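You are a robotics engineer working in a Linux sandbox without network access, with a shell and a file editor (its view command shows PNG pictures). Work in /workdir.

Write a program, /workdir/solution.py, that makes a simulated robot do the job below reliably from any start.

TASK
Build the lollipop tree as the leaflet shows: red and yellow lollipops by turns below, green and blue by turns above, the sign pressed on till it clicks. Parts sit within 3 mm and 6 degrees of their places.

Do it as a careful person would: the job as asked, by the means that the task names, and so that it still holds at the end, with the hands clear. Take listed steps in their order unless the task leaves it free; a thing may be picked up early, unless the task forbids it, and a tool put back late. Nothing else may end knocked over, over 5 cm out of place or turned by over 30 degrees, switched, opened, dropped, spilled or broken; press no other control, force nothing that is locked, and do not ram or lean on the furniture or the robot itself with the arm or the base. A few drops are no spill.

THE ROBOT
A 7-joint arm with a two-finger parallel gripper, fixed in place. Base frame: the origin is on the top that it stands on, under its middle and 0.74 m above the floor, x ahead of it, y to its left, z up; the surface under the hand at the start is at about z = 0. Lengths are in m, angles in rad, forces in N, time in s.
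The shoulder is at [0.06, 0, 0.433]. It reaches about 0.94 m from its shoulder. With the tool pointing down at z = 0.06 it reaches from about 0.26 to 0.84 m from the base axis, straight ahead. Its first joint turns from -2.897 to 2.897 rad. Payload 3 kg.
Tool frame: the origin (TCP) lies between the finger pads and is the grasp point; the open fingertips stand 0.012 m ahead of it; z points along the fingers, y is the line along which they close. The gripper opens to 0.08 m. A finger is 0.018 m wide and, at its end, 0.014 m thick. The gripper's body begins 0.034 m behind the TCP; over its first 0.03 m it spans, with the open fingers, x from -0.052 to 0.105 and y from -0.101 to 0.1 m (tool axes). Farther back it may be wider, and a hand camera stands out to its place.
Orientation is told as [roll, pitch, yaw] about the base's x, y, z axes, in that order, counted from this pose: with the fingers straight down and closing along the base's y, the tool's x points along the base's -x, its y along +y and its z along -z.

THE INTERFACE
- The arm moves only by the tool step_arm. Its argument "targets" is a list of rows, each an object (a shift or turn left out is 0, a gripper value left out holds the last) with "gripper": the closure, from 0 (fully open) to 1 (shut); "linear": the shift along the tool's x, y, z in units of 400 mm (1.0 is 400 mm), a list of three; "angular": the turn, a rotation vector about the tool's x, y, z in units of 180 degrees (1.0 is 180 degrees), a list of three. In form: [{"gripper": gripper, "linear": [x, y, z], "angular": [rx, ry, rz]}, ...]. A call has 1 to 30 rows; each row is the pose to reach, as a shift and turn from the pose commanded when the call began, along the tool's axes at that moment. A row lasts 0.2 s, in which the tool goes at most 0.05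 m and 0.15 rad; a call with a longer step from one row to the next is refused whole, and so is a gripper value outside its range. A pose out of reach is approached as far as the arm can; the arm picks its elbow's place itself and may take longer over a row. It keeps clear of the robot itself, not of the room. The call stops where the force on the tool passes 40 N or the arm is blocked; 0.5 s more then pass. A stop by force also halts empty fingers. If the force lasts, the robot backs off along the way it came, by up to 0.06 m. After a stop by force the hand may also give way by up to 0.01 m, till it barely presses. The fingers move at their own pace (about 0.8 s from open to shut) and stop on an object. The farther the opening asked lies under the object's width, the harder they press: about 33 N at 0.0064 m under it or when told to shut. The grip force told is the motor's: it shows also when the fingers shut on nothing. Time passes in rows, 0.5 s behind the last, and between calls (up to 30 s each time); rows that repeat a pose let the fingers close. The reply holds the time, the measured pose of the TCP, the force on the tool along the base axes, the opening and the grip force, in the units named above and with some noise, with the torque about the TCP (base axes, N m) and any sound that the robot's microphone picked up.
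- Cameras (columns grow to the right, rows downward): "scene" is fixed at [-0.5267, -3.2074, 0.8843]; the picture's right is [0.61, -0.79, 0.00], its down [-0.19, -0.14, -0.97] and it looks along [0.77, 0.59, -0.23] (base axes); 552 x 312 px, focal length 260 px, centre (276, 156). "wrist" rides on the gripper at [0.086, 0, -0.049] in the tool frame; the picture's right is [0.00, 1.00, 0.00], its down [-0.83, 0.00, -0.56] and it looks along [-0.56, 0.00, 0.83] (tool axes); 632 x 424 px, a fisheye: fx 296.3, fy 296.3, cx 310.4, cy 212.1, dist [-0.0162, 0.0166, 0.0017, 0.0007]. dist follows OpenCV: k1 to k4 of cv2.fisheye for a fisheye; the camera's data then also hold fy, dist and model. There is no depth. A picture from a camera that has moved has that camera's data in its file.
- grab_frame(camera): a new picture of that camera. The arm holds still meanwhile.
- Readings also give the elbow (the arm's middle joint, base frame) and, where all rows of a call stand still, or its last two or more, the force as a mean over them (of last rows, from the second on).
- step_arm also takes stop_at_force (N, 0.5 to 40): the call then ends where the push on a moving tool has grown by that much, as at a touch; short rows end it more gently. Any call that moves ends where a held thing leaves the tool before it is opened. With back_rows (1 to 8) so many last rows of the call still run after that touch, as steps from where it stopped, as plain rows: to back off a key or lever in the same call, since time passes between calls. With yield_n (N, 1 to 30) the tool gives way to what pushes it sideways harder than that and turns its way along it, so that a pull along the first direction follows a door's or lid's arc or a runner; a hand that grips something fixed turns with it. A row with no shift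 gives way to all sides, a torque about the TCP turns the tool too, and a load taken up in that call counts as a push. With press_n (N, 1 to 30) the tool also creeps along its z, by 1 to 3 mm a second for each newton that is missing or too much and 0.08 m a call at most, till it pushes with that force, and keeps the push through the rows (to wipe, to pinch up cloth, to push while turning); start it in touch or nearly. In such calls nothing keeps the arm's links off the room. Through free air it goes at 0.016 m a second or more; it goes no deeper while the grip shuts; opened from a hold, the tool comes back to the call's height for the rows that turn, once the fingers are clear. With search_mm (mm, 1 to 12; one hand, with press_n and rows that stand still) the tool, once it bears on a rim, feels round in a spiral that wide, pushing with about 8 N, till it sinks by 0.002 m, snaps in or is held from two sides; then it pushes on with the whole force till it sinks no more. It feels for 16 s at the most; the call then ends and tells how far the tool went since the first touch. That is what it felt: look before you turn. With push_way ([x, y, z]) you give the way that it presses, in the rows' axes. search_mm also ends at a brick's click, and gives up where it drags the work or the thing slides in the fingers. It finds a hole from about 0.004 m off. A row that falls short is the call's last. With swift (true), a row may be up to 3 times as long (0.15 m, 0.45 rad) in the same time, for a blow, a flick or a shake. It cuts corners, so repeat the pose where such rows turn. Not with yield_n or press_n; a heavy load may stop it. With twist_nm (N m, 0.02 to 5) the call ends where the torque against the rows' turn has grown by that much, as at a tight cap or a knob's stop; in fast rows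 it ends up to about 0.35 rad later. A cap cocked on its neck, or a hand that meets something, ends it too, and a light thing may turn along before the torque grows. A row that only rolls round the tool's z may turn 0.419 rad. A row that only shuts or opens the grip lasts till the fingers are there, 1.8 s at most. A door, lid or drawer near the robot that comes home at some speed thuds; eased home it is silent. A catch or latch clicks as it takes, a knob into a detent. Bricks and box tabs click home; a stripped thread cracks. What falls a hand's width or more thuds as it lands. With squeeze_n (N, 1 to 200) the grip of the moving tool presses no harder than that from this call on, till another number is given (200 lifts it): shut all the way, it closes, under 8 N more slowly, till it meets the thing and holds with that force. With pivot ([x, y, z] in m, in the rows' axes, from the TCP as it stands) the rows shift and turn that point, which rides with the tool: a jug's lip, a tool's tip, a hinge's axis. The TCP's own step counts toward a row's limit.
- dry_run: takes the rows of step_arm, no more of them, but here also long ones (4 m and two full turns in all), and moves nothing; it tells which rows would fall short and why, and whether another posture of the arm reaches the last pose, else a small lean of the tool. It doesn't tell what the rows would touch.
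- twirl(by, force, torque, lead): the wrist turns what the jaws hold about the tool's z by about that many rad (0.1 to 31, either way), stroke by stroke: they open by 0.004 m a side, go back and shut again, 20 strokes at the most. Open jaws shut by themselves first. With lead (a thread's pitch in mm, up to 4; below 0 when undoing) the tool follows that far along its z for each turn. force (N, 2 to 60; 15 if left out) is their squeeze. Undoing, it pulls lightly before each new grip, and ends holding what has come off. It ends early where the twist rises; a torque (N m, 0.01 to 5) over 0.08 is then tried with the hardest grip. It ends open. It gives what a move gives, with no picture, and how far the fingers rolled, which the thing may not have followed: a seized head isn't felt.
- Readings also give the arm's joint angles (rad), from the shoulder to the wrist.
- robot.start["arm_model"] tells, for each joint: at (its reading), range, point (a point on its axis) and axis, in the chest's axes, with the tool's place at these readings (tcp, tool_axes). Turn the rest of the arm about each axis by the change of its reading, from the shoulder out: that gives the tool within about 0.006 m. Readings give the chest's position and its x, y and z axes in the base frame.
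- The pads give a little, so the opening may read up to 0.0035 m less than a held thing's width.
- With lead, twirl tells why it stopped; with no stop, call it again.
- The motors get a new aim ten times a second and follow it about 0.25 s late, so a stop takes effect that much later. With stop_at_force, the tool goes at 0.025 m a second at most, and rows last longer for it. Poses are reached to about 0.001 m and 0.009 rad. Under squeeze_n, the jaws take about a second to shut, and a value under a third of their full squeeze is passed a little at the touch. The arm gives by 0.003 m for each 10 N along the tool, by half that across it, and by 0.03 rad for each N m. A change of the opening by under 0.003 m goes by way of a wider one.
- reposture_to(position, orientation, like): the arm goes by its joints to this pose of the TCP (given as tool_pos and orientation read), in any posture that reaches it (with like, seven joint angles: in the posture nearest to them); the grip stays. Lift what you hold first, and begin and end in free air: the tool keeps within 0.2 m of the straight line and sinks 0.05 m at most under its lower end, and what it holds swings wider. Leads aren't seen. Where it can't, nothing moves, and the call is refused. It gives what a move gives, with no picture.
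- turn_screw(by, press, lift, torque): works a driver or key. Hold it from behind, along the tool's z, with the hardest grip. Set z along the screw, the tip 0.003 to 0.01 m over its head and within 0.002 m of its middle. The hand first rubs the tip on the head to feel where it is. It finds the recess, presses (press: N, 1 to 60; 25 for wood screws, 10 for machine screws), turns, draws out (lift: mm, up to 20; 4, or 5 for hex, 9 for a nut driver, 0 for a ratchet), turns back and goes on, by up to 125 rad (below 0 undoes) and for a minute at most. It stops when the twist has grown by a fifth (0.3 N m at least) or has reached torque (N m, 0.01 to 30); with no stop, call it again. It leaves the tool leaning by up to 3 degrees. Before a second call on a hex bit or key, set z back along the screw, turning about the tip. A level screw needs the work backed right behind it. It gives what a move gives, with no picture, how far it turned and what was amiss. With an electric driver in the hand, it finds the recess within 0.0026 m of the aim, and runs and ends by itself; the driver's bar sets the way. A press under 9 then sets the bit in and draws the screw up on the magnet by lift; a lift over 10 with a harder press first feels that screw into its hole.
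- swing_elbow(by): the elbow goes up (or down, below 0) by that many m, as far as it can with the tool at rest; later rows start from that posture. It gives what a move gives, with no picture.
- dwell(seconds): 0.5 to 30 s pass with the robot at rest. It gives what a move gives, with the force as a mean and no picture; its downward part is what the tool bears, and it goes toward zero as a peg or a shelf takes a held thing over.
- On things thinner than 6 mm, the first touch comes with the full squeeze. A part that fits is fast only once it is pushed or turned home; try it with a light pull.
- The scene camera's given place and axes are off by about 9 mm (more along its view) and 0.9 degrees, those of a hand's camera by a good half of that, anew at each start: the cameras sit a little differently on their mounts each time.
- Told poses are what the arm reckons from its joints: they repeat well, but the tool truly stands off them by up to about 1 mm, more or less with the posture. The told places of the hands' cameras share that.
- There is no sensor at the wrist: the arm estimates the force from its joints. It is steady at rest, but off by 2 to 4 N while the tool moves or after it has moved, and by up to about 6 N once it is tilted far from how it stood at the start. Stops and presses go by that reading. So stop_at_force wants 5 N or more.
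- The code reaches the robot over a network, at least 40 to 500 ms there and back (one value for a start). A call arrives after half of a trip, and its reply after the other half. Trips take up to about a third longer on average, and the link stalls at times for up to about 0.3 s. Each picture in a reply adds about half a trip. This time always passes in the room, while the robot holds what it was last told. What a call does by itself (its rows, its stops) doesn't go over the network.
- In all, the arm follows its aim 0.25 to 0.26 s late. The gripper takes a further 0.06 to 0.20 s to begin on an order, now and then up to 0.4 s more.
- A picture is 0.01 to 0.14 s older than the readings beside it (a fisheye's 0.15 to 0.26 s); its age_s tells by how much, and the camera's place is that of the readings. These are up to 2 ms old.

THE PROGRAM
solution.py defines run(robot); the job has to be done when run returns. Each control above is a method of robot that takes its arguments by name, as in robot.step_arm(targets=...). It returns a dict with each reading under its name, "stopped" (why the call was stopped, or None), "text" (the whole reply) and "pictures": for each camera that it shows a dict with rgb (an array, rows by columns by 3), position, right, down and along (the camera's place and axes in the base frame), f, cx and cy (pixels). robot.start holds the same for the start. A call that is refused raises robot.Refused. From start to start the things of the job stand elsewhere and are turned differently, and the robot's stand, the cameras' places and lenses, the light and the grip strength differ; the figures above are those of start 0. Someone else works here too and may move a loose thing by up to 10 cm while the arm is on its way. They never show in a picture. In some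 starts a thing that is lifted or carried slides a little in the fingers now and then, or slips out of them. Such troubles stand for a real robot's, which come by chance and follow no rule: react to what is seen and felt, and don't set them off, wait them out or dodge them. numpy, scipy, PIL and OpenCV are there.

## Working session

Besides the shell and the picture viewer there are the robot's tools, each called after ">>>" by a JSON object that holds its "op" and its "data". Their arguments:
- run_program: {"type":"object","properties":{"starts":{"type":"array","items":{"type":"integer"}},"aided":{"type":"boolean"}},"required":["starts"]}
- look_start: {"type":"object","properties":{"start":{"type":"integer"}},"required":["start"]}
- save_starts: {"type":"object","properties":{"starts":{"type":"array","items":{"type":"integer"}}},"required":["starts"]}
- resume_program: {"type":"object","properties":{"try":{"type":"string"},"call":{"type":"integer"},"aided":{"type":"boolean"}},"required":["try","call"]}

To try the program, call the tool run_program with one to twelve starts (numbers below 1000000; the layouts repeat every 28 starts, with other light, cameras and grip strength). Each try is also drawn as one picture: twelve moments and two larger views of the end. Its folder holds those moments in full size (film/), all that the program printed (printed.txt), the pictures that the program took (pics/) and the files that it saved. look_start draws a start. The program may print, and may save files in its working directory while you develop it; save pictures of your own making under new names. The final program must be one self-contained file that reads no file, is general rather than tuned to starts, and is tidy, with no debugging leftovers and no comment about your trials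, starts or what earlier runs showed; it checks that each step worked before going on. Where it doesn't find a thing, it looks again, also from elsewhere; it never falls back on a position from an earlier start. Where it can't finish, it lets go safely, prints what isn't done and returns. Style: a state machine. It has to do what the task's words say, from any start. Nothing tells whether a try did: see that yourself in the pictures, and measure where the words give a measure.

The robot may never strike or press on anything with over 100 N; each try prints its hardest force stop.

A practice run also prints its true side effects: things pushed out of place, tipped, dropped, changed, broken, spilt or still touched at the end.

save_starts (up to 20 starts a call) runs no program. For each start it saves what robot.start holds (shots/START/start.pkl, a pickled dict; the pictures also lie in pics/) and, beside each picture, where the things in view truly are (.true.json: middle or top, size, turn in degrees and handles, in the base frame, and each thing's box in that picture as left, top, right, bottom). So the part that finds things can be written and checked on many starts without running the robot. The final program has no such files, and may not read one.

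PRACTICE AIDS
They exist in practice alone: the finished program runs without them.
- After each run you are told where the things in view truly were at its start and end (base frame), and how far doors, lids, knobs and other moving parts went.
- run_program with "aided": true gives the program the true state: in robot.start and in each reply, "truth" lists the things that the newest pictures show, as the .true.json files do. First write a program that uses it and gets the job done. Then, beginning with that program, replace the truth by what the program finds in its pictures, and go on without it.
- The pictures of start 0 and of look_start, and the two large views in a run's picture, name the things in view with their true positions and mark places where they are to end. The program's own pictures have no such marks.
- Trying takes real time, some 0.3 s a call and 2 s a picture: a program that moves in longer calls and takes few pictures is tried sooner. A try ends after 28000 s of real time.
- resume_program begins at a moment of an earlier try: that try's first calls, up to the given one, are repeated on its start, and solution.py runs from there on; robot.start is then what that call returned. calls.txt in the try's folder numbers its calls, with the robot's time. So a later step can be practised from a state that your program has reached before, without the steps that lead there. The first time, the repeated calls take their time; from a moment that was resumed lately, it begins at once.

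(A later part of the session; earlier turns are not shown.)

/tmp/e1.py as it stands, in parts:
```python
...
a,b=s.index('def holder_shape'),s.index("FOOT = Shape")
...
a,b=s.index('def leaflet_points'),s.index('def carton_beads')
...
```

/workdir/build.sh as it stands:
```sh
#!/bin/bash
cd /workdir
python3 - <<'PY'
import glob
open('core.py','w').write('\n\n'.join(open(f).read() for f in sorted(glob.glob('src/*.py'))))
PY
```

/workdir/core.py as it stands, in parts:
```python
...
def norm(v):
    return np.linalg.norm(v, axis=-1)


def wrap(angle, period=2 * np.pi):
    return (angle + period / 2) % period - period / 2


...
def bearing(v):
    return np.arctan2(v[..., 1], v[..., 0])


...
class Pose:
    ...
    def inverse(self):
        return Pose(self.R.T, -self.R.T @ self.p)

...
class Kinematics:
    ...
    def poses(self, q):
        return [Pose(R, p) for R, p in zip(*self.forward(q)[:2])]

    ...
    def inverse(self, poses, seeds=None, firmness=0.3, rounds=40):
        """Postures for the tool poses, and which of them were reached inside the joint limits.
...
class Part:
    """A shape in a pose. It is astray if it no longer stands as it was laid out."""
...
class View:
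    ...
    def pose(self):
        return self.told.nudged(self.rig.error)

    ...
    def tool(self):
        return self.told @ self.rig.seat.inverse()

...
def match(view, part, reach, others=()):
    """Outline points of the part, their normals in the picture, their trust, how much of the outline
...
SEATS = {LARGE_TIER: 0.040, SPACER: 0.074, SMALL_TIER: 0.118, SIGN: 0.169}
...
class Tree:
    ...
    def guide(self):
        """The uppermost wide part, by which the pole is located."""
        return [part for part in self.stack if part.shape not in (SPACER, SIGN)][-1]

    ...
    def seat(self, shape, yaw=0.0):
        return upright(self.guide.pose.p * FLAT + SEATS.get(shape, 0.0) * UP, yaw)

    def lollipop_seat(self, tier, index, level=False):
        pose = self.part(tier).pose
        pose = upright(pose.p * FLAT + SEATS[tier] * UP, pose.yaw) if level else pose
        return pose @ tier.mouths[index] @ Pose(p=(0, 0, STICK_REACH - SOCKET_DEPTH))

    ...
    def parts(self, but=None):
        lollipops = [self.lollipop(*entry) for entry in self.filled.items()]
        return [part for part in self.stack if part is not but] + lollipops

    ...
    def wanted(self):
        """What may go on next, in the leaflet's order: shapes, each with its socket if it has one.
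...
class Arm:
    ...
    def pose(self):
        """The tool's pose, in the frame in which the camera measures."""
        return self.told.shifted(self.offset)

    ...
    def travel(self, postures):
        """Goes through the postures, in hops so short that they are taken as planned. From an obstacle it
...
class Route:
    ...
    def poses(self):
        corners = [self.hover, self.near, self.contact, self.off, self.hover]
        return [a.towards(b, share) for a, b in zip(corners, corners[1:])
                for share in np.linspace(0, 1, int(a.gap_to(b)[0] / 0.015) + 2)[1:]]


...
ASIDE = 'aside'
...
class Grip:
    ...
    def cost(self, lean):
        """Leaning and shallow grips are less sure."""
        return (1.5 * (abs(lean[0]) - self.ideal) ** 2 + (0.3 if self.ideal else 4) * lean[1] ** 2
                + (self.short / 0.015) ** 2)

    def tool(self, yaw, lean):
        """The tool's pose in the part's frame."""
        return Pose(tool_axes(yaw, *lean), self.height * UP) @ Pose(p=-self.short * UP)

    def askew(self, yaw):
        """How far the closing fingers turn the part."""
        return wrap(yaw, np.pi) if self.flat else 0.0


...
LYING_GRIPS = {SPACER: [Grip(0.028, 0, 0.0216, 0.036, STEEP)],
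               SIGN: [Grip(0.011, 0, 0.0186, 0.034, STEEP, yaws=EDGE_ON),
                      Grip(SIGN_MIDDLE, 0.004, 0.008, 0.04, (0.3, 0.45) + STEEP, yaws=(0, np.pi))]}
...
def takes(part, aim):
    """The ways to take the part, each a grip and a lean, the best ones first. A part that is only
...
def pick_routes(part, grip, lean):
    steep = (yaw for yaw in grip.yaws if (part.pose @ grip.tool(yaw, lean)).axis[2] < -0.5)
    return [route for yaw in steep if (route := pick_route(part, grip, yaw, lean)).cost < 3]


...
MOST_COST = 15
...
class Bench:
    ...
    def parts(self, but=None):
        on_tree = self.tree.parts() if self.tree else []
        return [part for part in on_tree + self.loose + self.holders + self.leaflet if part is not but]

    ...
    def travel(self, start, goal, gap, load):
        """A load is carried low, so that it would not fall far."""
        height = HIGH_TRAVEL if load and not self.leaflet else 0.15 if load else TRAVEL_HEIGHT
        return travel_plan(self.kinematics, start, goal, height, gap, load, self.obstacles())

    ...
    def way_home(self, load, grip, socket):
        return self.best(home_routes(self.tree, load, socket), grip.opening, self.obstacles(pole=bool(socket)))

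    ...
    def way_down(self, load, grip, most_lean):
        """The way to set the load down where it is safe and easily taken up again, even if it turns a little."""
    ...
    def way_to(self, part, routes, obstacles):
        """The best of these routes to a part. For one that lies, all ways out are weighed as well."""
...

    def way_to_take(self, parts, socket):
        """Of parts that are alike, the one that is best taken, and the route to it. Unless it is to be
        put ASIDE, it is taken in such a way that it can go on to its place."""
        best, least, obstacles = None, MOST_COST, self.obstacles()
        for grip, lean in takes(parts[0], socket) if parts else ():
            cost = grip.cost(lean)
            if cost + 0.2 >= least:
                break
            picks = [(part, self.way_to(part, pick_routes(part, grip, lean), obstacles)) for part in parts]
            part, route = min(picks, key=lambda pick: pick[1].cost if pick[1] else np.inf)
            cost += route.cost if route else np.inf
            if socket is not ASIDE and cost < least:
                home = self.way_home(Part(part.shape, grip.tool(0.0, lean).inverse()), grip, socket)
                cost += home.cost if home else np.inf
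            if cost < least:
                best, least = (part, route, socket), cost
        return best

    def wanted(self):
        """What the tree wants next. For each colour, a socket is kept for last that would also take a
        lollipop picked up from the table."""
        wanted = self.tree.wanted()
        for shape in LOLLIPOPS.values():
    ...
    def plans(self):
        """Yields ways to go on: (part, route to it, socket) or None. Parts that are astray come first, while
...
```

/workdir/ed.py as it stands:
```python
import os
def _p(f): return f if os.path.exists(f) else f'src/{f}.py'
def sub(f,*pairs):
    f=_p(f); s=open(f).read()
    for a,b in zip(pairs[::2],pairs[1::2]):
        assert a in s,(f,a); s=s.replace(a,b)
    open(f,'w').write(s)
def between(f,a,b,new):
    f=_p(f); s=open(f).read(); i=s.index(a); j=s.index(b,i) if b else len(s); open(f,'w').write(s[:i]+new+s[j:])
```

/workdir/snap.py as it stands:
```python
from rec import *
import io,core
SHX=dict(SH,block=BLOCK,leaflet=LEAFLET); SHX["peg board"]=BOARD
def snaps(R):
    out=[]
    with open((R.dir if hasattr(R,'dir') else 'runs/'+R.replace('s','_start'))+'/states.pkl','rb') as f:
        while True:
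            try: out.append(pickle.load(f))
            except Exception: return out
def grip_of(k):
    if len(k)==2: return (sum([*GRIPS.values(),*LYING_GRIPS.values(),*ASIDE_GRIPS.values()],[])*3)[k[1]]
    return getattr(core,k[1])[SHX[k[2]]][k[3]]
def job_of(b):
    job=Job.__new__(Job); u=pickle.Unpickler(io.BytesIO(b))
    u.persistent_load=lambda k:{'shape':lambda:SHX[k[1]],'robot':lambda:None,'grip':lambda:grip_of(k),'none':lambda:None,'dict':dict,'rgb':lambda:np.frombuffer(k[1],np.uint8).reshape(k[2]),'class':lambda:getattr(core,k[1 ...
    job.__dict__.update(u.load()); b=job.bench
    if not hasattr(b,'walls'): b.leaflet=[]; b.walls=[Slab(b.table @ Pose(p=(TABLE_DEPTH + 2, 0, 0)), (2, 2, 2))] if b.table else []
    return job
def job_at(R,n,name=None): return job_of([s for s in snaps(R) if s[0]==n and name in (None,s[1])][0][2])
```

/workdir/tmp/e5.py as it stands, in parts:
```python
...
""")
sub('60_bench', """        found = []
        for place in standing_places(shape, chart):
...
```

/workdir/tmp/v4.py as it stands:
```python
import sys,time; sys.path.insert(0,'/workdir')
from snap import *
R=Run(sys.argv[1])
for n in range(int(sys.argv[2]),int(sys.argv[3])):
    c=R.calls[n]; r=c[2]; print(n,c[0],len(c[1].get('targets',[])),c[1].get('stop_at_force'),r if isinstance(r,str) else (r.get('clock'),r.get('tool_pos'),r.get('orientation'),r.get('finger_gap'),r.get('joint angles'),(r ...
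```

```bash
cd /workdir; python3 tmp/v4.py 033s194 210 218; python3 - <<'EOF'
from snap import *
j=job_at('033s194',215,'recover'); b=j.bench
print('table',b.table.p,b.table.R[:,0]); 
for p in ([.72,.16,.33],[.57,.15,.35],b.tree.guide.pose.p): print(b.table.inverse()(np.array(p)))
j=job_at('033s194',213,'carry')
EOF
ls runs/033_start194/film; cat rec.py | head -40
```

```text
210 step_arm 1 None (360.2, [0.7241, 0.1605, 0.0871], [0.005, 0.306, -2.965], 0.031, [0.255, 0.887, -0.023, 1.808, -0.051, 0.143, -3.025], '')
211 step_arm 4 12.0 (362.2, [0.7251, 0.1598, 0.1217], [-0.002, 0.298, -2.976], 0.031, [0.241, 0.805, -0.009, 1.845, -0.059, 0.194, -3.016], '')
212 step_arm 4 None (363.5, [0.7246, 0.1602, 0.2077], [-0.003, 0.304, -2.967], 0.031, [0.239, 0.611, -0.003, 1.915, -0.038, 0.314, -3.046], '')
213 grab_frame 0 None (None, None, None, None, None, '')
214 reposture_to 0 None (366.0, [0.7235, 0.1604, 0.3303], [-0.003, 0.302, -2.967], 0.031, [0.208, 0.386, 0.033, 1.911, -0.051, 0.545, -3.04], '')
215 reposture_to 0 None (369.0, [0.5736, 0.1482, 0.3497], [-0.142, 0.113, 1.888], 0.0, [0.351, 0.007, -0.051, 2.328, -0.176, 0.67, -1.464], 'the held thing left the tool; the commanded pose is now the measured one')
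216 step_arm 1 None (370.8, [0.5735, 0.1485, 0.3499], [-0.142, 0.113, 1.888], 0.0799, [0.351, 0.005, -0.051, 2.328, -0.176, 0.67, -1.464], '')
217 grab_frame 0 None (None, None, None, None, None, '')
table [ 0.52 -0.16  0.  ] [-0.02  1.    0.  ]
[ 0.32 -0.2   0.33]
[ 0.31 -0.05  0.35]
[ 0.24 -0.    0.12]
00_0s.png
01_61s.png
02_88s.png
03_124s.png
04_187s.png
05_237s.png
06_364s.png
07_493s.png
08_689s.png
09_1011s.png
10_1130s.png
11_1292s.png
from dev import *
import sys
np.set_printoptions(precision=2,suppress=True,linewidth=200)
SH={s.name:s for s in [FOOT,LARGE_TIER,SMALL_TIER,SPACER,SIGN,*LOLLIPOPS.values()]}
def rundir(r): return (glob.glob('runs/'+r.replace('s','_start') if '_' not in r else 'runs/'+r) or sorted(glob.glob(f'runs/{r}*')))[-1]
class Run:
    def __init__(s,r):
        s.dir=rundir(r); s.calls=[]
        with open(s.dir+'/rec.pkl','rb') as f:
            while True:
                try: s.calls.append(pickle.load(f))
                except Exception: break
        if len(s.calls)>1 and s.calls[1][0]=='resumed':
            r,n=s.calls[1][2]; old=Run(r); s.calls=old.calls[:n+1]+s.calls[2:]; s.old=[f for f in old.fits if f[0]<=n]
        try: s.fits=getattr(s,'old',[])+pickle.load(open(s.dir+'/fits.pkl','rb'))
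        except Exception: s.fits=[]
    def state(s,n):
        while not isinstance(s.calls[n][2],dict) or 'finger_gap' not in s.calls[n][2]: n-=1
        return s.calls[n][2]
    def looks(s): return [n for n,c in enumerate(s.calls) if c[0]=='grab_frame']
    def view(s,n):
        f=min(s.fits,key=lambda f:abs(f[0]-n)); rig=Rig(Pose(f[9],f[10])); rig.error,rig.gains=f[7],f[8]
        return View(s.calls[n][2]['pictures']['wrist'],rig,s.state(n)['finger_gap'])
    def parts(s,n,prior=False): return [Part(SH[f[1].rstrip('*')],(s.view(n).tool if f[1][-1]=='*' else Pose())@Pose(*(f[4:6] if prior else f[2:4]))) for f in s.fits if f[0]==n and f[1].rstrip('*') in SH]
if __name__=='__main__':
    import os
    if os.path.exists('tmp/m1.png'): os.remove('tmp/m1.png')
    R=Run(sys.argv[1]); cols=int(sys.argv[2]); sc=float(sys.argv[3]); box=list(map(int,sys.argv[4].split(','))) if ',' in sys.argv[4] else None; ims=[]
    for a in sys.argv[5:]:
        n=min(R.looks(),key=lambda k:abs(k-int(a.rstrip('r')))); v=R.view(n); P=[] if a.endswith('r') else R.parts(n)
        im=draw(v,P[-1:] if len({p.shape for p in P})==1 else P,sc=sc)
        if box: x,y,w,h=[int(b*sc) for b in box]; im=np.ascontiguousarray(im[y:y+h,x:x+w])
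        cv2.putText(im,a,(4,14),0,0.5,(0,255,255),1); ims.append(im)
    show.grid(ims,cols)
```

View /workdir/runs/033_start194/film.png

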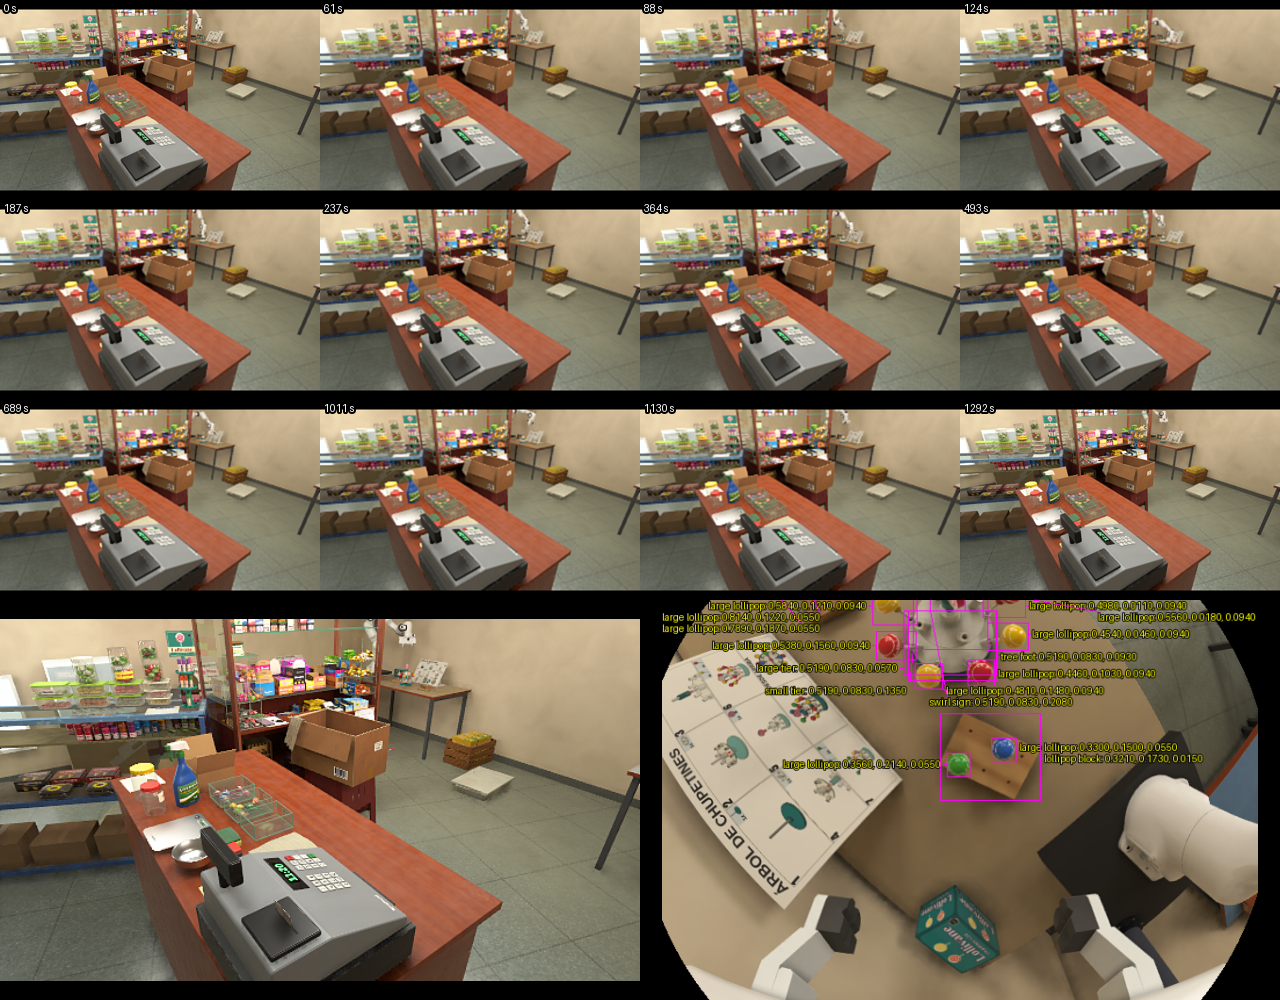

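```bash
cd /workdir; python3 t_drops.py 026 027 028 029 030 031 032 033 2>&1 | grep -v "tier\|large \|small " | awk '{print}' | cut -c1-150; python3 - <<'EOF'
import glob,re,collections
c=collections.Counter()
for f in glob.glob('/workdir/runs/03[1-3]_*/log.txt'):
    st=None
    for l in open(f):
        m=re.match(r'\[\d+\] t=\S+ (\w+) ?(.*)',l)
        if m: st=(m[1],'lolli' in m[2])
        elif l.startswith('   travel [') and st and st[0] in('carry','gauge','lay_down') and st[1]:
            c[st[0],max(eval(l[10:]))]+=1
for k in sorted(c): print(k,c[k])
EOF
```

```text
026s14 260 carry yellow step [55, -49, 24] [55, -49, 24] -> ([47, -42, 2], 'moved', 10, 'reach', 58, 'depth', 43)
026s14 377 grasp yellow step [33, -6, 18] [33, -6, 18] -> ([31, -4, 11], 'moved', 2, 'reach', 24, 'depth', 27)
026s14 495 grasp red lo step [36, -1, 16] [36, -1, 16] -> ([36, -1, 9], 'moved', 0, 'reach', 30, 'depth', 22)
026s14 537 grasp red lo step [36, -1, 15] [36, -1, 15] -> ([36, -2, 9], 'moved', 0, 'reach', 29, 'depth', 22)
026s14 581 gauge red lo step [39, -1, 19] [39, -1, 19] -> ([32, -3, 5], 'moved', 7, 'reach', 26, 'depth', 25)
026s14 707 carry red lo step [61, 2, 21] [61, 2, 21] -> ([42, -18, 2], 'moved', 27, 'reach', 40, 'depth', 29)
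026s20 200 carry yellow step [67, -35, 58] [67, -35, 58] -> False
026s20 284 grasp red lo step [65, -46, 12] [65, -46, 12] -> ([65, -46, 9], 'moved', 0, 'reach', 75, 'depth', 33)
026s20 337 gauge red lo step [65, -33, 19] [65, -33, 19] -> ([49, -35, 2], 'moved', 16, 'reach', 55, 'depth', 37)
026s20 485 grasp yellow step [37, -8, 20] [37, -8, 20] -> ([37, -8, 9], 'moved', 0, 'reach', 32, 'depth', 26)
026s20 678 carry red lo step [41, -5, 39] [41, -5, 39] -> ([37, -3, 5], 'moved', 5, 'reach', 30, 'depth', 22)
026s20 729 grasp red lo step [33, -1, 19] [33, -1, 19] -> ([39, -5, 9], 'moved', 7, 'reach', 33, 'depth', 22)
026s27 79 carry spacer step [76, 5, 22] [76, 5, 22] -> ([67, -3, 1], 'moved', 12, 'reach', 61, 'depth', 13)
026s3 341 carry yellow step [57, -33, 29] [57, -33, 29] -> ([49, -39, 2], 'moved', 10, 'reach', 57, 'depth', 40)
026s3 467 gauge red lo step [60, -47, 26] [60, -47, 26] -> ([62, -44, 10], 'moved', 2, 'reach', 71, 'depth', 34)
026s3 889 carry yellow step [40, -24, 25] [40, -24, 25] -> ([40, -30, 0], 'moved', 5, 'reach', 45, 'depth', 39)
026s3 938 grasp yellow step [25, -5, 9] [25, -5, 12] -> ([25, -5, 9], 'moved', 0, 'reach', 19, 'depth', 32)
026s5 249 carry yellow step [62, -32, 32] [62, -32, 32] -> ([55, -22, 2], 'moved', 12, 'reach', 53, 'depth', 23)
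026s9 75 grasp spacer step [82, 3, 13] [82, 3, 13] -> ([82, 3, 3], 'moved', 0, 'reach', 76, 'depth', 14)
026s9 129 align spacer step [48, 13, 27] [48, 13, 27] -> False
026s9 222 grasp yellow step [74, 28, 18] [74, 28, 18] -> ([69, 15, 2], 'moved', 13, 'reach', 65, 'depth', 26)
026s9 276 gauge yellow step [73, 14, 19] [73, 14, 19] -> ([69, 15, 2], 'moved', 3, 'reach', 65, 'depth', 26)
026s9 424 gauge red lo step [72, 13, 19] [72, 13, 19] -> ([75, 5, 2], 'moved', 8, 'reach', 69, 'depth', 16)
026s9 555 carry red lo step [40, 22, 22] [40, 22, 22] -> ([36, 29, 2], 'moved', 8, 'reach', 41, 'depth', 40)
026s9 599 align red lo step [41, 22, 19] [41, 22, 19] -> ([36, 29, 2], 'moved', 8, 'reach', 41, 'depth', 40)
026s9 651 carry red lo step [42, 30, 23] [42, 30, 23] -> ([41, 19, 2], 'moved', 10, 'reach', 39, 'depth', 30)
026s9 732 grasp yellow step [30, 18, 11] [29, 18, 13] -> ([30, 18, 9], 'moved', 0, 'reach', 29, 'depth', 29)
028s36 381 gauge yellow step [77, -35, 19] [77, -35, 19] -> ([85, -35, 2], 'moved', 8, 'reach', 86, 'depth', 11)
028s50 390 gauge red lo repo [27, 25, 20] [28, 29, 19] -> ([29, 35, 2], 'moved', 6, 'reach', 42, 'depth', 51)
029s68 470 gauge red lo repo [40, 24, 19] [38, 26, 19] -> ([33, 23, 2], 'moved', 5, 'reach', 35, 'depth', 34)
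029s68 520 grasp red lo step [32, 23, 6] [29, 21, 15] -> ([38, 25, 2], 'moved', 9, 'reach', 40, 'depth', 36)
029s82 130 grasp sign step [88, 3, 10] [88, 3, 18] -> ([97, -2, 1], 'moved', 10, 'reach', 91, 'depth', 14)
030s101 156 grasp red lo step [70, -43, 12] [69, -44, 21] -> ([69, -46, 5], 'moved', 2, 'reach', 78, 'depth', 30)
030s101 603 carry red lo repo [49, -24, 16] [50, -22, 18] -> ([33, -34, 2], 'moved', 20, 'reach', 43, 'depth', 46)
030s101 738 grasp yellow step [48, 3, 2] [48, 3, 5] -> ([47, 4, 2], 'moved', 0, 'reach', 40, 'depth', 10)
030s101 803 gauge yellow repo [41, -38, 19] [44, -36, 19] -> ([45, -19, 2], 'moved', 17, 'reach', 43, 'depth', 28)
030s91 221 gauge yellow repo [59, 24, 19] [49, 30, 19] -> ([46, 34, 2], 'moved', 4, 'reach', 52, 'depth', 45)
030s91 483 grasp red lo step [24, 27, 9] [24, 27, 12] -> ([24, 27, 9], 'moved', 0, 'reach', 32, 'depth', 38)
030s92 183 grasp red lo step [58, -45, 12] [58, -45, 21] -> ([55, -43, 5], 'moved', 4, 'reach', 65, 'depth', 38)
030s92 305 gauge yellow repo [57, -36, 21] [77, -32, 19] -> ([93, -31, 2], 'moved', 16, 'reach', 92, 'depth', 2)
030s96 390 gauge red lo repo [61, 17, 27] [48, 28, 27] -> ([46, 28, 2], 'moved', 2, 'reach', 48, 'depth', 39)
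030s97 563 grasp green  step [79, 23, 9] [79, 22, 12] -> ([79, 22, 9], 'moved', 0, 'reach', 76, 'depth', 33)
030s97 686 carry blue l repo [42, 30, 27] [48, 21, 25] -> ([50, 23, 2], 'moved', 3, 'reach', 49, 'depth', 34)
030s97 736 carry blue l repo [49, 24, 14] [55, 13, 21] -> ([34, 8, 2], 'moved', 22, 'reach', 28, 'depth', 18)
031s127 255 grasp yellow step [65, 13, 9] [65, 13, 12] -> ([65, 13, 9], 'moved', 0, 'reach', 60, 'depth', 33)
031s133 537 gauge blue l repo [37, -32, 27] [43, -15, 27] -> ([40, -17, 2], 'moved', 3, 'reach', 37, 'depth', 30)
031s135 73 grasp spacer step [38, 10, 8] [38, 10, 15] -> ([38, 10, 3], 'moved', 0, 'reach', 33, 'depth', 12)
031s135 670 gauge blue l repo [54, -38, 20] [45, -33, 19] -> ([49, -41, 2], 'moved', 9, 'reach', 59, 'depth', 41)
032s144 483 gauge yellow repo [55, -20, 39] [46, -31, 39] -> ([54, -28, 2], 'moved', 7, 'reach', 55, 'depth', 28)
032s145 165 grasp yellow step [64, -36, 12] [64, -36, 21] -> ([68, -33, 2], 'moved', 5, 'reach', 70, 'depth', 22)
032s145 622 grasp blue l step [45, 11, 5] [45, 11, 14] -> False
032s146 653 gauge green  repo [57, 67, 21] [56, 66, 26] -> ([56, 76, 2], 'moved', 10, 'reach', 90, 'depth', 30)
033s173 425 grasp green  step [61, -40, 12] [61, -40, 21] -> ([79, -25, 2], 'moved', 22, 'reach', 76, 'depth', 9)
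033s174 270 carry yellow repo [52, 61, 27] [37, 56, 28] -> ([24, 49, 2], 'moved', 15, 'reach', 52, 'depth', 34)
033s175 236 grasp red lo step [82, 14, 12] [82, 14, 21] -> False
033s177 328 carry yellow repo [64, 10, 33] [51, 4, 34] -> ([65, 11, 2], 'moved', 15, 'reach', 59, 'depth', 22)
033s181 430 grasp red lo step [20, 15, 11] [23, 17, 19] -> ([20, 24, 2], 'moved', 7, 'reach', 27, 'depth', 35)
033s184 527 gauge green  repo [47, -29, 19] [52, -34, 19] -> ([51, -43, 2], 'moved', 9, 'reach', 62, 'depth', 41)
033s194 215 carry red lo repo [72, 16, 33] [57, 15, 35] -> False
('carry', 0.19) 29
('carry', 0.2) 2
('carry', 0.21) 25
('carry', 0.25) 1
('carry', 0.27) 144
('carry', 0.28) 4
('carry', 0.33) 78
('carry', 0.39) 190
('carry', 0.45) 1
('gauge', 0.19) 89
('gauge', 0.21) 112
('gauge', 0.27) 55
('gauge', 0.28) 16
('gauge', 0.33) 11
('gauge', 0.39) 30
('gauge', 0.4) 6
('lay_down', 0.16) 1
('lay_down', 0.19) 1
('lay_down', 0.21) 4
('lay_down', 0.27) 3
('lay_down', 0.33) 4
('lay_down', 0.39) 3
```

```bash
cd /workdir; cat src/45_tree.py | sed -n 1,100p; cat src/20_kinematics.py; cat src/27_hand.py
```

```text
# ---------------------------------------------------------------- the tree

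SEATS = {LARGE_TIER: 0.040, SPACER: 0.074, SMALL_TIER: 0.118, SIGN: 0.169}
TIER_PAINTS = {LARGE_TIER: ('red', 'yellow'), SMALL_TIER: ('green', 'blue')}


class Tree:
    """The foot, the parts on its pole from the bottom up, and the paint in each filled socket.
    A socket is a tier's shape and an index."""

    def __init__(self, foot):
        self.stack, self.filled = [foot], {}

    def part(self, shape):
        return next(part for part in self.stack if part.shape is shape)

    @property
    def guide(self):
        """The uppermost wide part, by which the pole is located."""
        return [part for part in self.stack if part.shape not in (SPACER, SIGN)][-1]

    def unstacked(self):
        return list(SEATS)[len(self.stack) - 1:]

    def seat(self, shape, yaw=0.0):
        return upright(self.guide.pose.p * FLAT + SEATS.get(shape, 0.0) * UP, yaw)

    def lollipop_seat(self, tier, index, level=False):
        pose = self.part(tier).pose
        pose = upright(pose.p * FLAT + SEATS[tier] * UP, pose.yaw) if level else pose
        return pose @ tier.mouths[index] @ Pose(p=(0, 0, STICK_REACH - SOCKET_DEPTH))

    def lollipop(self, socket, paint):
        return Part(LOLLIPOPS[paint], self.lollipop_seat(*socket))

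    def parts(self, but=None):
        lollipops = [self.lollipop(*entry) for entry in self.filled.items()]
        return [part for part in self.stack if part is not but] + lollipops

    def bearing_from_sign(self, socket):
        return bearing(self.lollipop_seat(*socket, level=True).axis) - self.part(SIGN).pose.yaw

    def paint_for(self, socket):
        """By turns, and as the leaflet shows from above: reds and greens in line with the sign."""
        tier, index = socket
        first, second = TIER_PAINTS[tier]
        for (other_tier, other), paint in self.filled.items():
            if other_tier is tier:
                return first if (paint == first) == ((index - other) % 2 == 0) else second
        return first if abs(wrap(self.bearing_from_sign(socket), 2 * tier.period)) < tier.period / 2 else second

    def twist(self, socket):
        """How far the socket's tier, which turns freely, has to be turned to stand as in the leaflet."""
        tier = socket[0]
        due = TIER_PAINTS[tier].index(self.paint_for(socket)) * tier.period
        return wrap(due - self.bearing_from_sign(socket), 2 * tier.period)

    def wanted(self):
        """What may go on next, in the leaflet's order: shapes, each with its socket if it has one.
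        Sockets on the robot's side, which leave the arm the least choice, come first."""
        for shape in self.unstacked():
            return [(shape, None)]
        for tier in TIER_PAINTS:
            sockets = [(tier, index) for index in range(len(tier.mouths)) if (tier, index) not in self.filled]
            if sockets:
                sockets.sort(key=lambda socket: norm(self.lollipop_seat(*socket).p))
                return [(LOLLIPOPS[self.paint_for(socket)], socket) for socket in sockets]
        return []

    def lacking(self):
        """How many parts of each shape are not on the tree yet."""
        counts = {shape: 1 for shape in self.unstacked()}
        for tier, paints in TIER_PAINTS.items():
            for paint in paints:
                counts[LOLLIPOPS[paint]] = len(tier.mouths) // 2 - list(self.filled.values()).count(paint)
        return {shape: count for shape, count in counts.items() if count > 0}

    def measure(self, shape, yaw, views, others):
        """The part of this shape as the views show it at its seat, and its likeness."""
        spread = ON_POLE if shape in TIER_PAINTS else LEVEL
        found, score = best_fit(shape, [self.seat(shape, yaw)], views, others, spread)
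        if score < 0.8 and shape.period:
            spun = best_fit(shape, [self.seat(shape, yaw + spin) for spin in shape.spins()], views, others, spread)
            return spun if spun[1] > score + 0.1 else (found, score)
        return found, score

    def shift_to(self, part, pose):
        """Gives one of its parts a new pose and takes the rest along."""
        shift = (pose.p - part.pose.p) * FLAT
        for other in self.stack:
            other.pose = other.pose.shifted(shift)
        part.pose = pose

    def track(self, part, views):
        """Measures one of its parts anew. Tells whether it is as expected, or None if it is hidden."""
        others = self.parts(but=part)
        if len(paint_samples(part, views, others)) < 2 or support(part, views, others)[1] < 40:
            return None
        found, score = self.measure(part.shape, part.pose.yaw, views, others)
        if score < 0.5:
# ---------------------------------------------------------------- kinematics

JOINT_MARGINS = np.array([0.1, 0.1, 0.1, 0.06, 0.1, 0.06, 0.15])
MOST_LEAN_BACK = 0.7


class Kinematics:
    """Forward and inverse kinematics of the arm, for many postures at once."""

    def __init__(self, start):
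        model = start['arm_model']
        chest = Pose(np.array(start['chest axes']).T, start['chest position'])
        self.zero = np.array(model['at'])
        self.low, self.high = np.array(model['range']).T
        self.low[1] = max(self.low[1], -MOST_LEAN_BACK)
        self.points = chest(model['point'])
        self.axes = unit(np.array(model['axis']) @ chest.R.T)
        u, _, vt = np.linalg.svd(np.array(model['tool_axes']).T)
        self.tool = chest @ Pose(u @ vt, model['tcp'])
        self.skew = np.cross(np.eye(3)[None], self.axes[:, None])

    def forward(self, q):
        """Tool axes, tool places, joint points and joint axes for postures q (n x 7)."""
        change = np.atleast_2d(q) - self.zero
        n = len(change)
        R, p = np.tile(np.eye(3), (n, 1, 1)), np.zeros((n, 3))
        points, axes = np.empty((n, 7, 3)), np.empty((n, 7, 3))
        for j, K in enumerate(self.skew):
            points[:, j], axes[:, j] = R @ self.points[j] + p, R @ self.axes[j]
            angle = change[:, j, None, None]
            R = R @ (np.eye(3) + np.sin(angle) * K + (1 - np.cos(angle)) * (K @ K))
            p = points[:, j] - R @ self.points[j]
        return R @ self.tool.R, R @ self.tool.p + p, points, axes

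    def poses(self, q):
        return [Pose(R, p) for R, p in zip(*self.forward(q)[:2])]

    def natural(self, poses, twist=0.0):
        """Elbow-up postures, with this twist of the forearm, from which to solve for the poses."""
        R = np.array([pose.R for pose in poses])
        wrist = np.array([pose.p for pose in poses]) - 0.2 * R[:, :, 2]
        q = np.tile([0, 0.4, 0, 2.8, twist, 0.15, 0] if twist else [0, 0.3, 0, 2.1, 0, 0.75, 0], (len(R), 1))
        q[:, 0] = bearing(wrist - self.points[0])
        middle = (self.low[6] + self.high[6]) / 2
        q[:, 6] = middle + wrap(q[:, 0] - bearing(R[:, :, 1]) + np.pi / 2 - twist - middle)
        return q

    def strain(self, q):
        """How awkward the postures are: near a joint's limit, stretched out or twisted."""
        spare = np.minimum(q - self.low, self.high - q)
        spare[:, 3] = np.minimum(spare[:, 3], q[:, 3] - 0.45)
        return np.sum((np.maximum(0.35 - spare, 0) / 0.25) ** 2, 1) + q[:, [2, 4]] ** 2 @ [0.6, 0.1]

    def inverse(self, poses, seeds=None, firmness=0.3, rounds=40):
        """Postures for the tool poses, and which of them were reached inside the joint limits.
        The firmness weighs the tool's turn against its place."""
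        R, p = np.array([t.R for t in poses]), np.array([t.p for t in poses])
        low, high = self.low + JOINT_MARGINS, self.high - JOINT_MARGINS
        q = np.clip(self.natural(poses) if seeds is None else np.array(seeds, float), low, high)
        for k in range(rounds + 1):
            Rq, pq, points, axes = self.forward(q)
            error = np.hstack([p - pq, firmness * turn_of(R @ Rq.transpose(0, 2, 1))])
            if k == rounds:
                return q, norm(error) < 5e-4
            J = np.concatenate([np.cross(axes, pq[:, None] - points), firmness * axes], 2).transpose(0, 2, 1)
            pull = 0.5 * (np.maximum(low + 0.35 - q, 0) - np.maximum(q - high + 0.35, 0))
            pull[:, [2, 4]] -= [0.3, 0.1] * q[:, [2, 4]]
            pull *= k < rounds - 8
            free = np.ones_like(q)
            for _ in range(2):
                Jf, wish = J * free[:, None], pull * free
                rest = error - (Jf @ wish[..., None])[..., 0]
                gain = np.linalg.solve(Jf @ Jf.transpose(0, 2, 1) + 2e-4 * np.eye(6), rest[..., None])
                step = wish + (Jf.transpose(0, 2, 1) @ gain)[..., 0]
                free = free * ~(((q <= low) & (step < 0)) | ((q >= high) & (step > 0)))
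            step *= np.minimum(1, 0.4 / np.maximum(np.abs(step).max(1, keepdims=True), 1e-9))
            q = np.clip(q + step, low, high)
# ---------------------------------------------------------------- the hand

PALM = 0.034
FULL_GAP = 0.08
BODY_BOXES = np.array([[[-0.025, -0.103, -0.11], [0.025, 0.103, -PALM]],
                       [[-0.054, -0.026, -0.11], [-0.025, 0.026, -0.042]],
                       [[0.025, -0.026, -0.12], [0.112, 0.026, -0.046]]])
PALM_BOX = np.array([[[-0.03, -0.101, -0.1], [0.023, 0.101, -PALM]]])


def finger_boxes(gap):
    """Boxes (low corner, high corner) round the two fingers, in the tool frame."""
    one = np.array([[[-0.009, 0.0, -0.008], [0.009, 0.0145, 0.012]],
                    [[-0.010, 0.003, -0.016], [0.010, 0.021, -0.008]],
                    [[-0.011, 0.006, -PALM], [0.011, 0.0265, -0.016]]]) + [0, gap / 2, 0]
    return np.concatenate([one, np.sort(one * [1, -1, 1], 1)])


def lowest(pose, boxes):
    """The height of each box's lowest corner."""
    return pose.p[2] + (boxes * pose.R[2]).min(1).sum(1)


def box_gaps(boxes, points):
    """Distances of points (... x 3) from each box; below zero inside."""
    over = np.maximum(boxes[:, 0] - points[..., None, :], points[..., None, :] - boxes[:, 1])
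    return norm(np.maximum(over, 0)) + np.minimum(over.max(-1), 0)


def boxes_between(boxes, eye, points, pad):
    """Which points are hidden from the eye by one of the boxes."""
    way, eye = (points - eye)[..., None, :] + 1e-12, eye[..., None, :]
    ends = (boxes[:, 0] - pad - eye) / way, (boxes[:, 1] + pad - eye) / way
    enter, leave = np.minimum(*ends).max(-1), np.maximum(*ends).min(-1)
    return ((enter < leave) & (enter < 1) & (leave > 0)).any(-1)
```

```bash
cd /workdir; cat t_plan.py; cat allplan.sh; ls worlds | head -40; sed -n 1,50p src/10_geometry.py | grep -n "def "
```

```text
from rec import *
import types,time,os
def fmt(c):
    if isinstance(c, tuple): return '(' + ' '.join(fmt(x) for x in c) + ')'
    return c.name[0] if isinstance(c, Shape) else '' if c is None or isinstance(c,Grip) else str(round(float(c), 2))
def load(s):
    w=pickle.load(open(f'worlds/{s}.pk','rb')); b=Bench(Kinematics(w['start']))
    b.tree=Tree(Part(FOOT,w['foot'])); b.loose=[Part(SH[n],p) for n,p in w['loose']]; b.note_holders(BLOCK,LOLLIPOPS.values()); b.note_holders(BOARD,(SPACER,SIGN)); b.leaflet,b.carton,b.spots,b.walls,b.table=[Part(LEAFLET,p) for p in w['leaflet']],w['carton'],w['spots'],w['walls'],w['table']
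    return b,np.array(w['start']['joint angles'])
def trav(b,q,goal,gap,ld):
    P=b.travel(q,goal,gap,ld)
    if not P: return '[NONE]'
    r=travel_room(b.kinematics,P,gap,ld,b.obstacles())
    return (f'[{r:.1f}]' if r<0.85 else '')+('^' if len(P)>4 else '')
def sim(s,verbose,upto=99):
    b,q=load(s); out=[]; t0=time.time(); n=0
    while b.tree.wanted() and n<upto:
        n+=1; t=time.time(); plan=next(filter(None,b.plans()),None)
        if not plan:
            sh=b.tree.wanted()[0][0]; out.append('FAIL '+sh.name)
            if sh not in SEATS: out.append(str([(p.shape.paint,p.pose.p[:2].round(2)) for p in b.loose])+str([(fmt(k),p.paint) for p,k in b.tree.wanted()])); break
            b.loose=[p for p in b.loose if p.shape is not sh]; b.tree.stack.append(Part(sh,b.tree.seat(sh,b.tree.guide.pose.yaw))); continue
        p,r,socket=plan; g,yaw,lean=r.choice[:3]; ld=Part(p.shape,g.tool(yaw-g.askew(yaw),lean).inverse())
        t1=trav(b,q,r.posture,g.opening,None); b.loose.remove(p)
        if socket is ASIDE:
            h=b.way_down(ld,g,.75) or b.way_down(ld,g,.35); out.append(f'ASIDE:{p.shape.paint}{r.cost:.1f}<{lean[0]},{lean[1]}>/{h and round(h.cost,1)}')
            if not h: break
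            p.pose=h.contact@ld.pose; p.astray=True; b.loose.append(p); b.spots=np.array([x for x in b.spots if norm(x-p.middle()*FLAT)>0.09]); q=h.posture
            if n>24: break
            continue
        h=b.way_home(ld,g,socket)
        if h is None: out.append('NOHOME '+p.shape.name); break
        t2=trav(b,r.posture,h.posture,g.width,ld); q=h.posture
        if verbose: print(p.shape.name[:6],p.pose.p[:2],fmt(r.choice),round(r.cost,2),r.posture,'|',fmt(socket),fmt(h.choice),round(h.cost,2),round(time.time()-t,1),t1,t2)
        out.append(f'{t1}{r.cost:.1f}/{t2}{h.cost:.1f}'+(f'<{lean[0]},{lean[1]}>' if any(lean) else '')+('T' if abs(r.posture[4])>1.2 else ''))
        if p.shape not in SEATS:
            G=LYING_GRIPS[p.shape][0]; m=max([x for x in (.7,.8,.9,1.0) for sh,k in b.tree.wanted() if sh is p.shape and b.way_home(Part(sh,G.tool(0.0,(x,0.0)).inverse()),G,k)],default=0)
            if m<1: out[-1]+=f'!!{m}'
        if p.shape in SEATS: b.tree.stack.append(Part(p.shape,b.tree.seat(p.shape,b.tree.guide.pose.yaw+h.choice)))
        else: b.tree.filled[socket]=p.shape.paint
    if upto==99: print(s,f'{time.time()-t0:.0f}s',*out,flush=True)
    return b,q
if __name__=='__main__':
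    for s in ([int(a) for a in sys.argv[1:] if a!='-q'] or sorted(int(f[:-3]) for f in os.listdir('worlds'))): sim(s,len(sys.argv)==2)
#!/bin/bash
W=($(ls worlds | sed 's/.pk//' | sort -n)); [ $# -gt 0 ] && W=("$@")
printf '%s\n' "${W[@]}" | OMP_NUM_THREADS=1 xargs -P2 -I{} python3 t_plan.py {} -q | grep -v '^No part' | sort -n
0.pk
1.pk
10.pk
11.pk
14.pk
15.pk
18.pk
19.pk
2.pk
20.pk
21.pk
27.pk
3.pk
4.pk
5.pk
6.pk
7.pk
9.pk
8:def unit(v):
13:def norm(v):
17:def wrap(angle, period=2 * np.pi):
21:def turn(rotvec):
25:def turn_of(matrix):
29:def heading(angle):
34:def bearing(v):
38:def turn_onto(a, b):
47:    def __init__(self, R=None, p=(0.0, 0.0, 0.0)):
```

```bash
cd /workdir; cat > t_sim.py <<'EOF'
from snap import *
import time
from multiprocessing import Pool
def sim(d):
    s=[s for s in snaps(d) if s[1]=='choose'][0]; j=job_of(s[2]); b=j.bench; out=[]; H=[]; C=[]; t0=time.time(); n=0; D=[]
    while b.tree.wanted() and n<24:
        n+=1; plan=next(filter(None,b.plans()),None)
        if not plan: out.append('FAIL'); break
        p,r,socket=plan; g,yaw,lean=r.choice[:3]; ld=Part(p.shape,g.tool(yaw-g.askew(yaw),lean).inverse()); b.loose.remove(p)
        if socket is ASIDE:
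            h=b.way_down(ld,g,.75) or b.way_down(ld,g,.35); out.append('ASIDE')
            if not h: break
            p.pose=h.choice.pose; p.astray=True; b.loose.append(p); continue
        h=b.way_home(ld,g,socket)
        if h is None: out.append('NOHOME'); break
        if p.shape not in SEATS:
            P=b.travel(r.posture,h.posture,g.width,ld); z=max(x.p[2] for x in b.kinematics.poses(np.array(P))) if P else 0.99
            H.append(z); C.append(r.cost+h.cost+g.cost(lean)); D.append(norm(r.hover.p-h.hover.p)); out.append(f'{int(z*100+.5)}:{C[-1]:.1f}')
            G=LYING_GRIPS[p.shape][0]; m=max([x for x in (.7,.8,.9,1.0) for sh,k in b.tree.wanted() if sh is p.shape and b.way_home(Part(sh,G.tool(0.0,(x,0.0)).inverse()),G,k)],default=0)
            if m<1: out[-1]+=f'!{m}'
            b.tree.filled[socket]=p.shape.paint
        else: b.tree.stack.append(Part(p.shape,b.tree.seat(p.shape,b.tree.guide.pose.yaw+h.choice)))
    return d,time.time()-t0,out,H,C,D
ds={}
for d in sorted(glob.glob('runs/03[0-3]_start*')): ds[int(d.split('start')[1])%28]=d[5:].replace('_start','s')
keys=[int(a) for a in sys.argv[1:]] or sorted(ds); HH,CC,DD=[],[],[]
with Pool(2) as p:
    for d,t,out,H,C,D in p.imap(sim,[ds[k] for k in keys]): print(d,f'{t:.0f}s',*out,flush=True); HH+=H; CC+=C; DD+=D
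HH=np.array(HH); print('n',len(HH),'mean z',HH.mean(),'share>=.32',(HH>.32).mean(),'>=.38',(HH>.38).mean(),'cost',np.mean(CC),'dist',np.mean(DD))
EOF
time OMP_NUM_THREADS=1 timeout 570 python3 t_sim.py 0 2 4 5 6 7 9 12 13 17 22 26 | tee tmp/sim_old.txt
```

```text
031s112 157s 39:0.9 27:1.2 33:0.5 27:0.5 27:1.8 27:1.4 33:2.6 39:1.0 39:1.4 39:0.4 39:0.6 27:1.1
032s142 127s 27:0.6 33:0.8 21:0.4 39:0.5 39:1.9 39:0.9 27:4.2 21:2.2!0.7 39:0.8 27:0.4 33:1.5 39:1.8
032s144 100s 33:0.5 39:0.5 21:0.4 39:0.6 39:1.2 33:1.0 33:4.0 33:2.4 39:0.5 39:0.5 39:1.9 39:1.2
033s173 105s 21:0.5 39:0.5 21:0.4 39:0.5 21:0.4 27:0.6 33:1.9 39:1.1 39:0.5 39:0.5 39:1.0 39:0.9
033s174 105s 39:0.5 39:0.6 39:0.9 27:0.6 27:2.2 27:0.6 39:0.8 ASIDE 21:1.5!0.8 27:1.7 27:0.7 27:0.6 27:0.9
033s175 194s 27:1.2 39:0.9 27:0.5 27:0.5 39:0.8 27:1.1 33:1.9 27:1.4 39:1.5 27:0.4 39:0.5 27:1.0
033s177 209s 27:1.2 39:0.9 27:0.7 21:0.7 27:1.0 21:0.4 39:1.6 33:1.4!0.9 39:1.5 27:0.4 39:1.0 27:0.9
real	9m30.010s
user	0m0.230s
sys	0m0.041s
```

```bash
cd /workdir; pkill -f t_sim.py; python3 - <<'EOF'
from ed import *
sub('45_tree','''    def paint_for(self, socket):''','''    def way_round(self, place, socket):
        """The angle by which a part has to be carried round the pole, from that place to the socket."""
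        return abs(wrap(bearing(place - self.guide.pose.p) - bearing(self.lollipop_seat(*socket, level=True).axis)))

    def paint_for(self, socket):''')
between('60_bench','    def way_to_take(','    def wanted(','''    def way_to_take(self, parts, socket):
        """Of parts that are alike, the one that is best taken, and the route to it. Unless it is to be put ASIDE,
        it is taken so that it can go on to its place, and rather on that side than from across the tree."""
        best, least, obstacles = None, MOST_COST, self.obstacles()
        angles = [0 if socket in (None, ASIDE) else self.tree.way_round(part.pose.p, socket) for part in parts]
        detours = {part: 1.5 * max(angle - min(angles) - 0.5, 0) for part, angle in zip(parts, angles)}
        for grip, lean in takes(parts[0], socket) if parts else ():
            cost = grip.cost(lean)
            if cost + 0.2 >= least:
                break
            picks = [(cost + detour + route.cost, part, route) for part, detour in detours.items()
                     if cost + detour + 0.2 < least
                     and (route := self.way_to(part, pick_routes(part, grip, lean), obstacles))]
            cost, part, route = min(picks, key=lambda pick: pick[0], default=(np.inf, None, None))
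            if socket is not ASIDE and cost < least:
                home = self.way_home(Part(part.shape, grip.tool(0.0, lean).inverse()), grip, socket)
                cost += home.cost if home else np.inf
            if cost < least:
                best, least = (part, route, socket), cost
        return best

''')
EOF
./build.sh; time OMP_NUM_THREADS=1 timeout 575 python3 t_sim.py 0 2 4 5 6 7 9 12 | tee tmp/sim_new.txt
```

```text
031s112 104s 27:1.9 21:2.1 21:1.5 21:0.5 21:0.3 27:0.3 39:2.1 27:0.5 27:1.7 39:0.4 27:0.3 27:1.1
032s142 106s 27:0.6 21:1.5 21:0.4 27:1.8 21:0.4 21:0.3 27:4.2 21:2.2!0.7 27:2.3 27:0.4 27:0.3 39:1.8
032s144 89s 21:1.5 21:1.4 21:0.4 39:0.5 21:0.4 21:0.3 33:4.0 33:2.4 27:1.7 27:2.5 27:0.4 27:0.4
033s173 96s 21:0.5 27:0.8 21:0.4 39:0.6 21:0.4 27:0.3 33:1.9 39:1.1 27:1.4 33:1.6 27:0.4 27:0.4
033s174 92s 21:0.7 21:1.0 33:0.5 27:1.0 27:1.9 21:0.3 21:0.4 ASIDE 21:1.5!0.8 27:1.7 27:0.7 27:0.6 27:0.9
033s175 114s 21:1.7 27:1.3 21:1.5 33:0.5 21:0.4 21:0.5 33:1.9 21:0.3 27:1.6 27:0.4 27:0.3 27:1.0
033s177 108s 21:1.7 27:1.3 33:0.5 27:0.5 21:0.7 21:0.4 39:1.6 33:1.4!0.9 27:1.8 27:0.4 27:0.3 27:0.9
033s180 100s 21:2.4 39:1.9 45:0.5 27:0.6 21:0.4 21:0.4 27:1.6 ASIDE 39:1.2 27:1.6 27:2.5 27:0.3 27:0.5
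n 96 mean z 0.2669090231612565 share>=.32 0.19791666666666666 >=.38 0.10416666666666667 cost 1.0697333298773741 dist 0.26060763400536996
real	6m56.272s
user	13m21.792s
sys	0m0.895s
```

```bash
cd /workdir; grep -B16 -A8 "not seen in its place" runs/033_start173/log.txt | cut -c1-220; echo ------; grep -B12 -A3 "grip on the red" runs/033_start181/log.txt | cut -c1-220; echo -----; grep -B8 "is not where it was" runs/033_start173/log.txt runs/033_start169/log.txt -h| cut -c1-220
```

```text
   route green lollipop [418.8, -273.9, 16.0] (small tier 1.0) 3.84 0.8 [ 0.22  0.42 -0.    2.04 -0.75  1.52 -3.35] 13.2s
[579] t=1085 align green lollipop
   fit@581 small tier x1 score 0.92 shift [-0.1, 1.3, 0.3] turn [-0.5, -2.2, 0.2]
   fit@583 small tier x1 score 0.84 shift [0.3, 0.4, 0.0] turn [-1.5, -1.2, -0.5]
   fit@585 small tier x1 score 0.78 shift [0.4, -0.2, -0.2] turn [-2.3, -1.1, -0.2]
   fit@585 small tier x8 score 0.78 shift [0.4, -0.2, -0.2] turn [-1.7, -1.9, 44.8]
   fit@587 small tier x1 score 0.81 shift [-0.4, 0.0, 0.4] turn [-2.3, -0.9, 0.1]
[588] t=1094 plant green lollipop
   call 589 step_arm stopped: stopped in row 18: the force on the tool changed by as much  heard: None [-3.1, -0.8, -0.1]
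   push -0.7
   fit@590 small tier x1 score 0.75 shift [-0.8, -0.4, 0.4] turn [-1.0, 0.2, -0.6]
   fit@590 small tier x8 score 0.75 shift [-0.8, -0.4, 0.4] turn [-1.0, -0.2, 44.4]
   twist 0.4
[590] t=1098 release green lollipop
[592] t=1102 check green lollipop
   fit@593 small tier x1 score 0.89 shift [0.5, 0.2, 0.3] turn [-2.4, -1.6, 0.6]
   SETBACK The green lollipop is not seen in its place. | 
[593] t=1102 recover green lollipop
[593] t=1102 survey green lollipop
[595] t=1104 search green lollipop
   travel [0.27, 0.33, 0.41, 0.41]
   travel [0.41, 0.41, 0.41, 0.41]
   travel [0.41, 0.41, 0.41, 0.41]
   travel [0.41, 0.41, 0.41, 0.41]
   travel [0.41, 0.41, 0.33, 0.33]
------
   travel [0.33, 0.33, 0.33, 0.33]
   travel [0.33, 0.33, 0.33, 0.33]
[459] t=872 take_stock red lollipop
   loose [('blue l', [758.7, 284.6, 89.0]), ('blue l', [249.9, 134.4, 89.0]), ('green ', [790.0, 222.6, 89.0]), ('yellow', [295.7, 122.6, 89.0]), ('red lo!', [196.4, 239.8, 16.0]), ('green ', [309.3, 169.8, 89.0])] foot 
[459] t=872 choose red lollipop
   route red lollipop [196.4, 239.8, 16.0] aside ( 5.06 (0.7 -1.2) 0.0 0.0) 0.6 [ 1.12  0.14 -0.01  2.75 -0.16  0.73 -0.03] 5.0s
[459] t=872 approach red lollipop
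   travel [0.33, 0.33, 0.33, 0.16]
   fit@464 red lollipop x1 score 0.99 shift [-0.1, 0.7, 0.0] turn [0.0, 0.1, 0.0]
   fit@466 red lollipop x1 score 0.95 shift [0.1, 0.1, 0.0] turn [0.0, -0.1, 0.0]
   fit@468 red lollipop x1 score 0.95 shift [0.1, -0.1, 0.0] turn [0.0, -0.1, 0.0]
[468] t=916 grasp red lollipop
   SETBACK The grip on the red lollipop missed. | 
[470] t=920 recover red lollipop
[471] t=924 survey red lollipop
[473] t=925 search red lollipop
-----
[461] t=814 take_stock green lollipop
   loose [('blue l', [292.2, -136.9, 89.0]), ('green ', [303.4, -68.7, 89.0]), ('green !', [785.3, -253.2, 16.0])] foot [557.0, -124.3, 0.0] err [0.0, -1.3, -14.0, 1.1, -0.9, 2.6] stack [0, -78, -36, 13, -76] filled 9 le
[461] t=814 choose green lollipop
   route green lollipop [785.3, -253.2, 16.0] aside ( 4.71 (1.3 0.0) 0.0 0.0) 0.86 [-0.33  1.    0.01  1.25  0.04  0.99  0.38] 38.9s
[461] t=814 approach green lollipop
   travel [0.33, 0.33, 0.33, 0.14]
   fit@466 green lollipop x1 score 0.94 shift [-0.9, -0.3, -0.0] turn [-0.0, 0.2, 0.0]
   fit@468 green lollipop x1 score 0.93 shift [0.4, -1.0, -0.0] turn [0.0, -0.2, -0.0]
   SETBACK The green lollipop is not where it was. | 
--
[360] t=658 approach red lollipop
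   travel [0.19, 0.39, 0.39, 0.21]
   fit@366 red head x1 score 0.57 shift [-0.3, 0.4, -0.0] turn [0.0, 0.0, -0.0]
   fit@366 red head x1 score 0.57 shift [-0.3, 0.4, -0.0] turn [0.0, 0.0, -0.0]
   fit@368 red head x1 score 0.54 shift [-1.6, -0.7, -0.1] turn [0.0, 0.0, -0.0]
   fit@368 red head x1 score 0.54 shift [-1.6, -0.7, -0.1] turn [0.0, 0.0, -0.0]
   fit@370 red head x1 score 0.54 shift [-0.0, 0.1, -0.1] turn [0.0, 0.0, -0.0]
   fit@370 red head x1 score 0.54 shift [-0.0, 0.1, -0.1] turn [0.0, 0.0, -0.0]
   SETBACK The red lollipop is not where it was. | 
```

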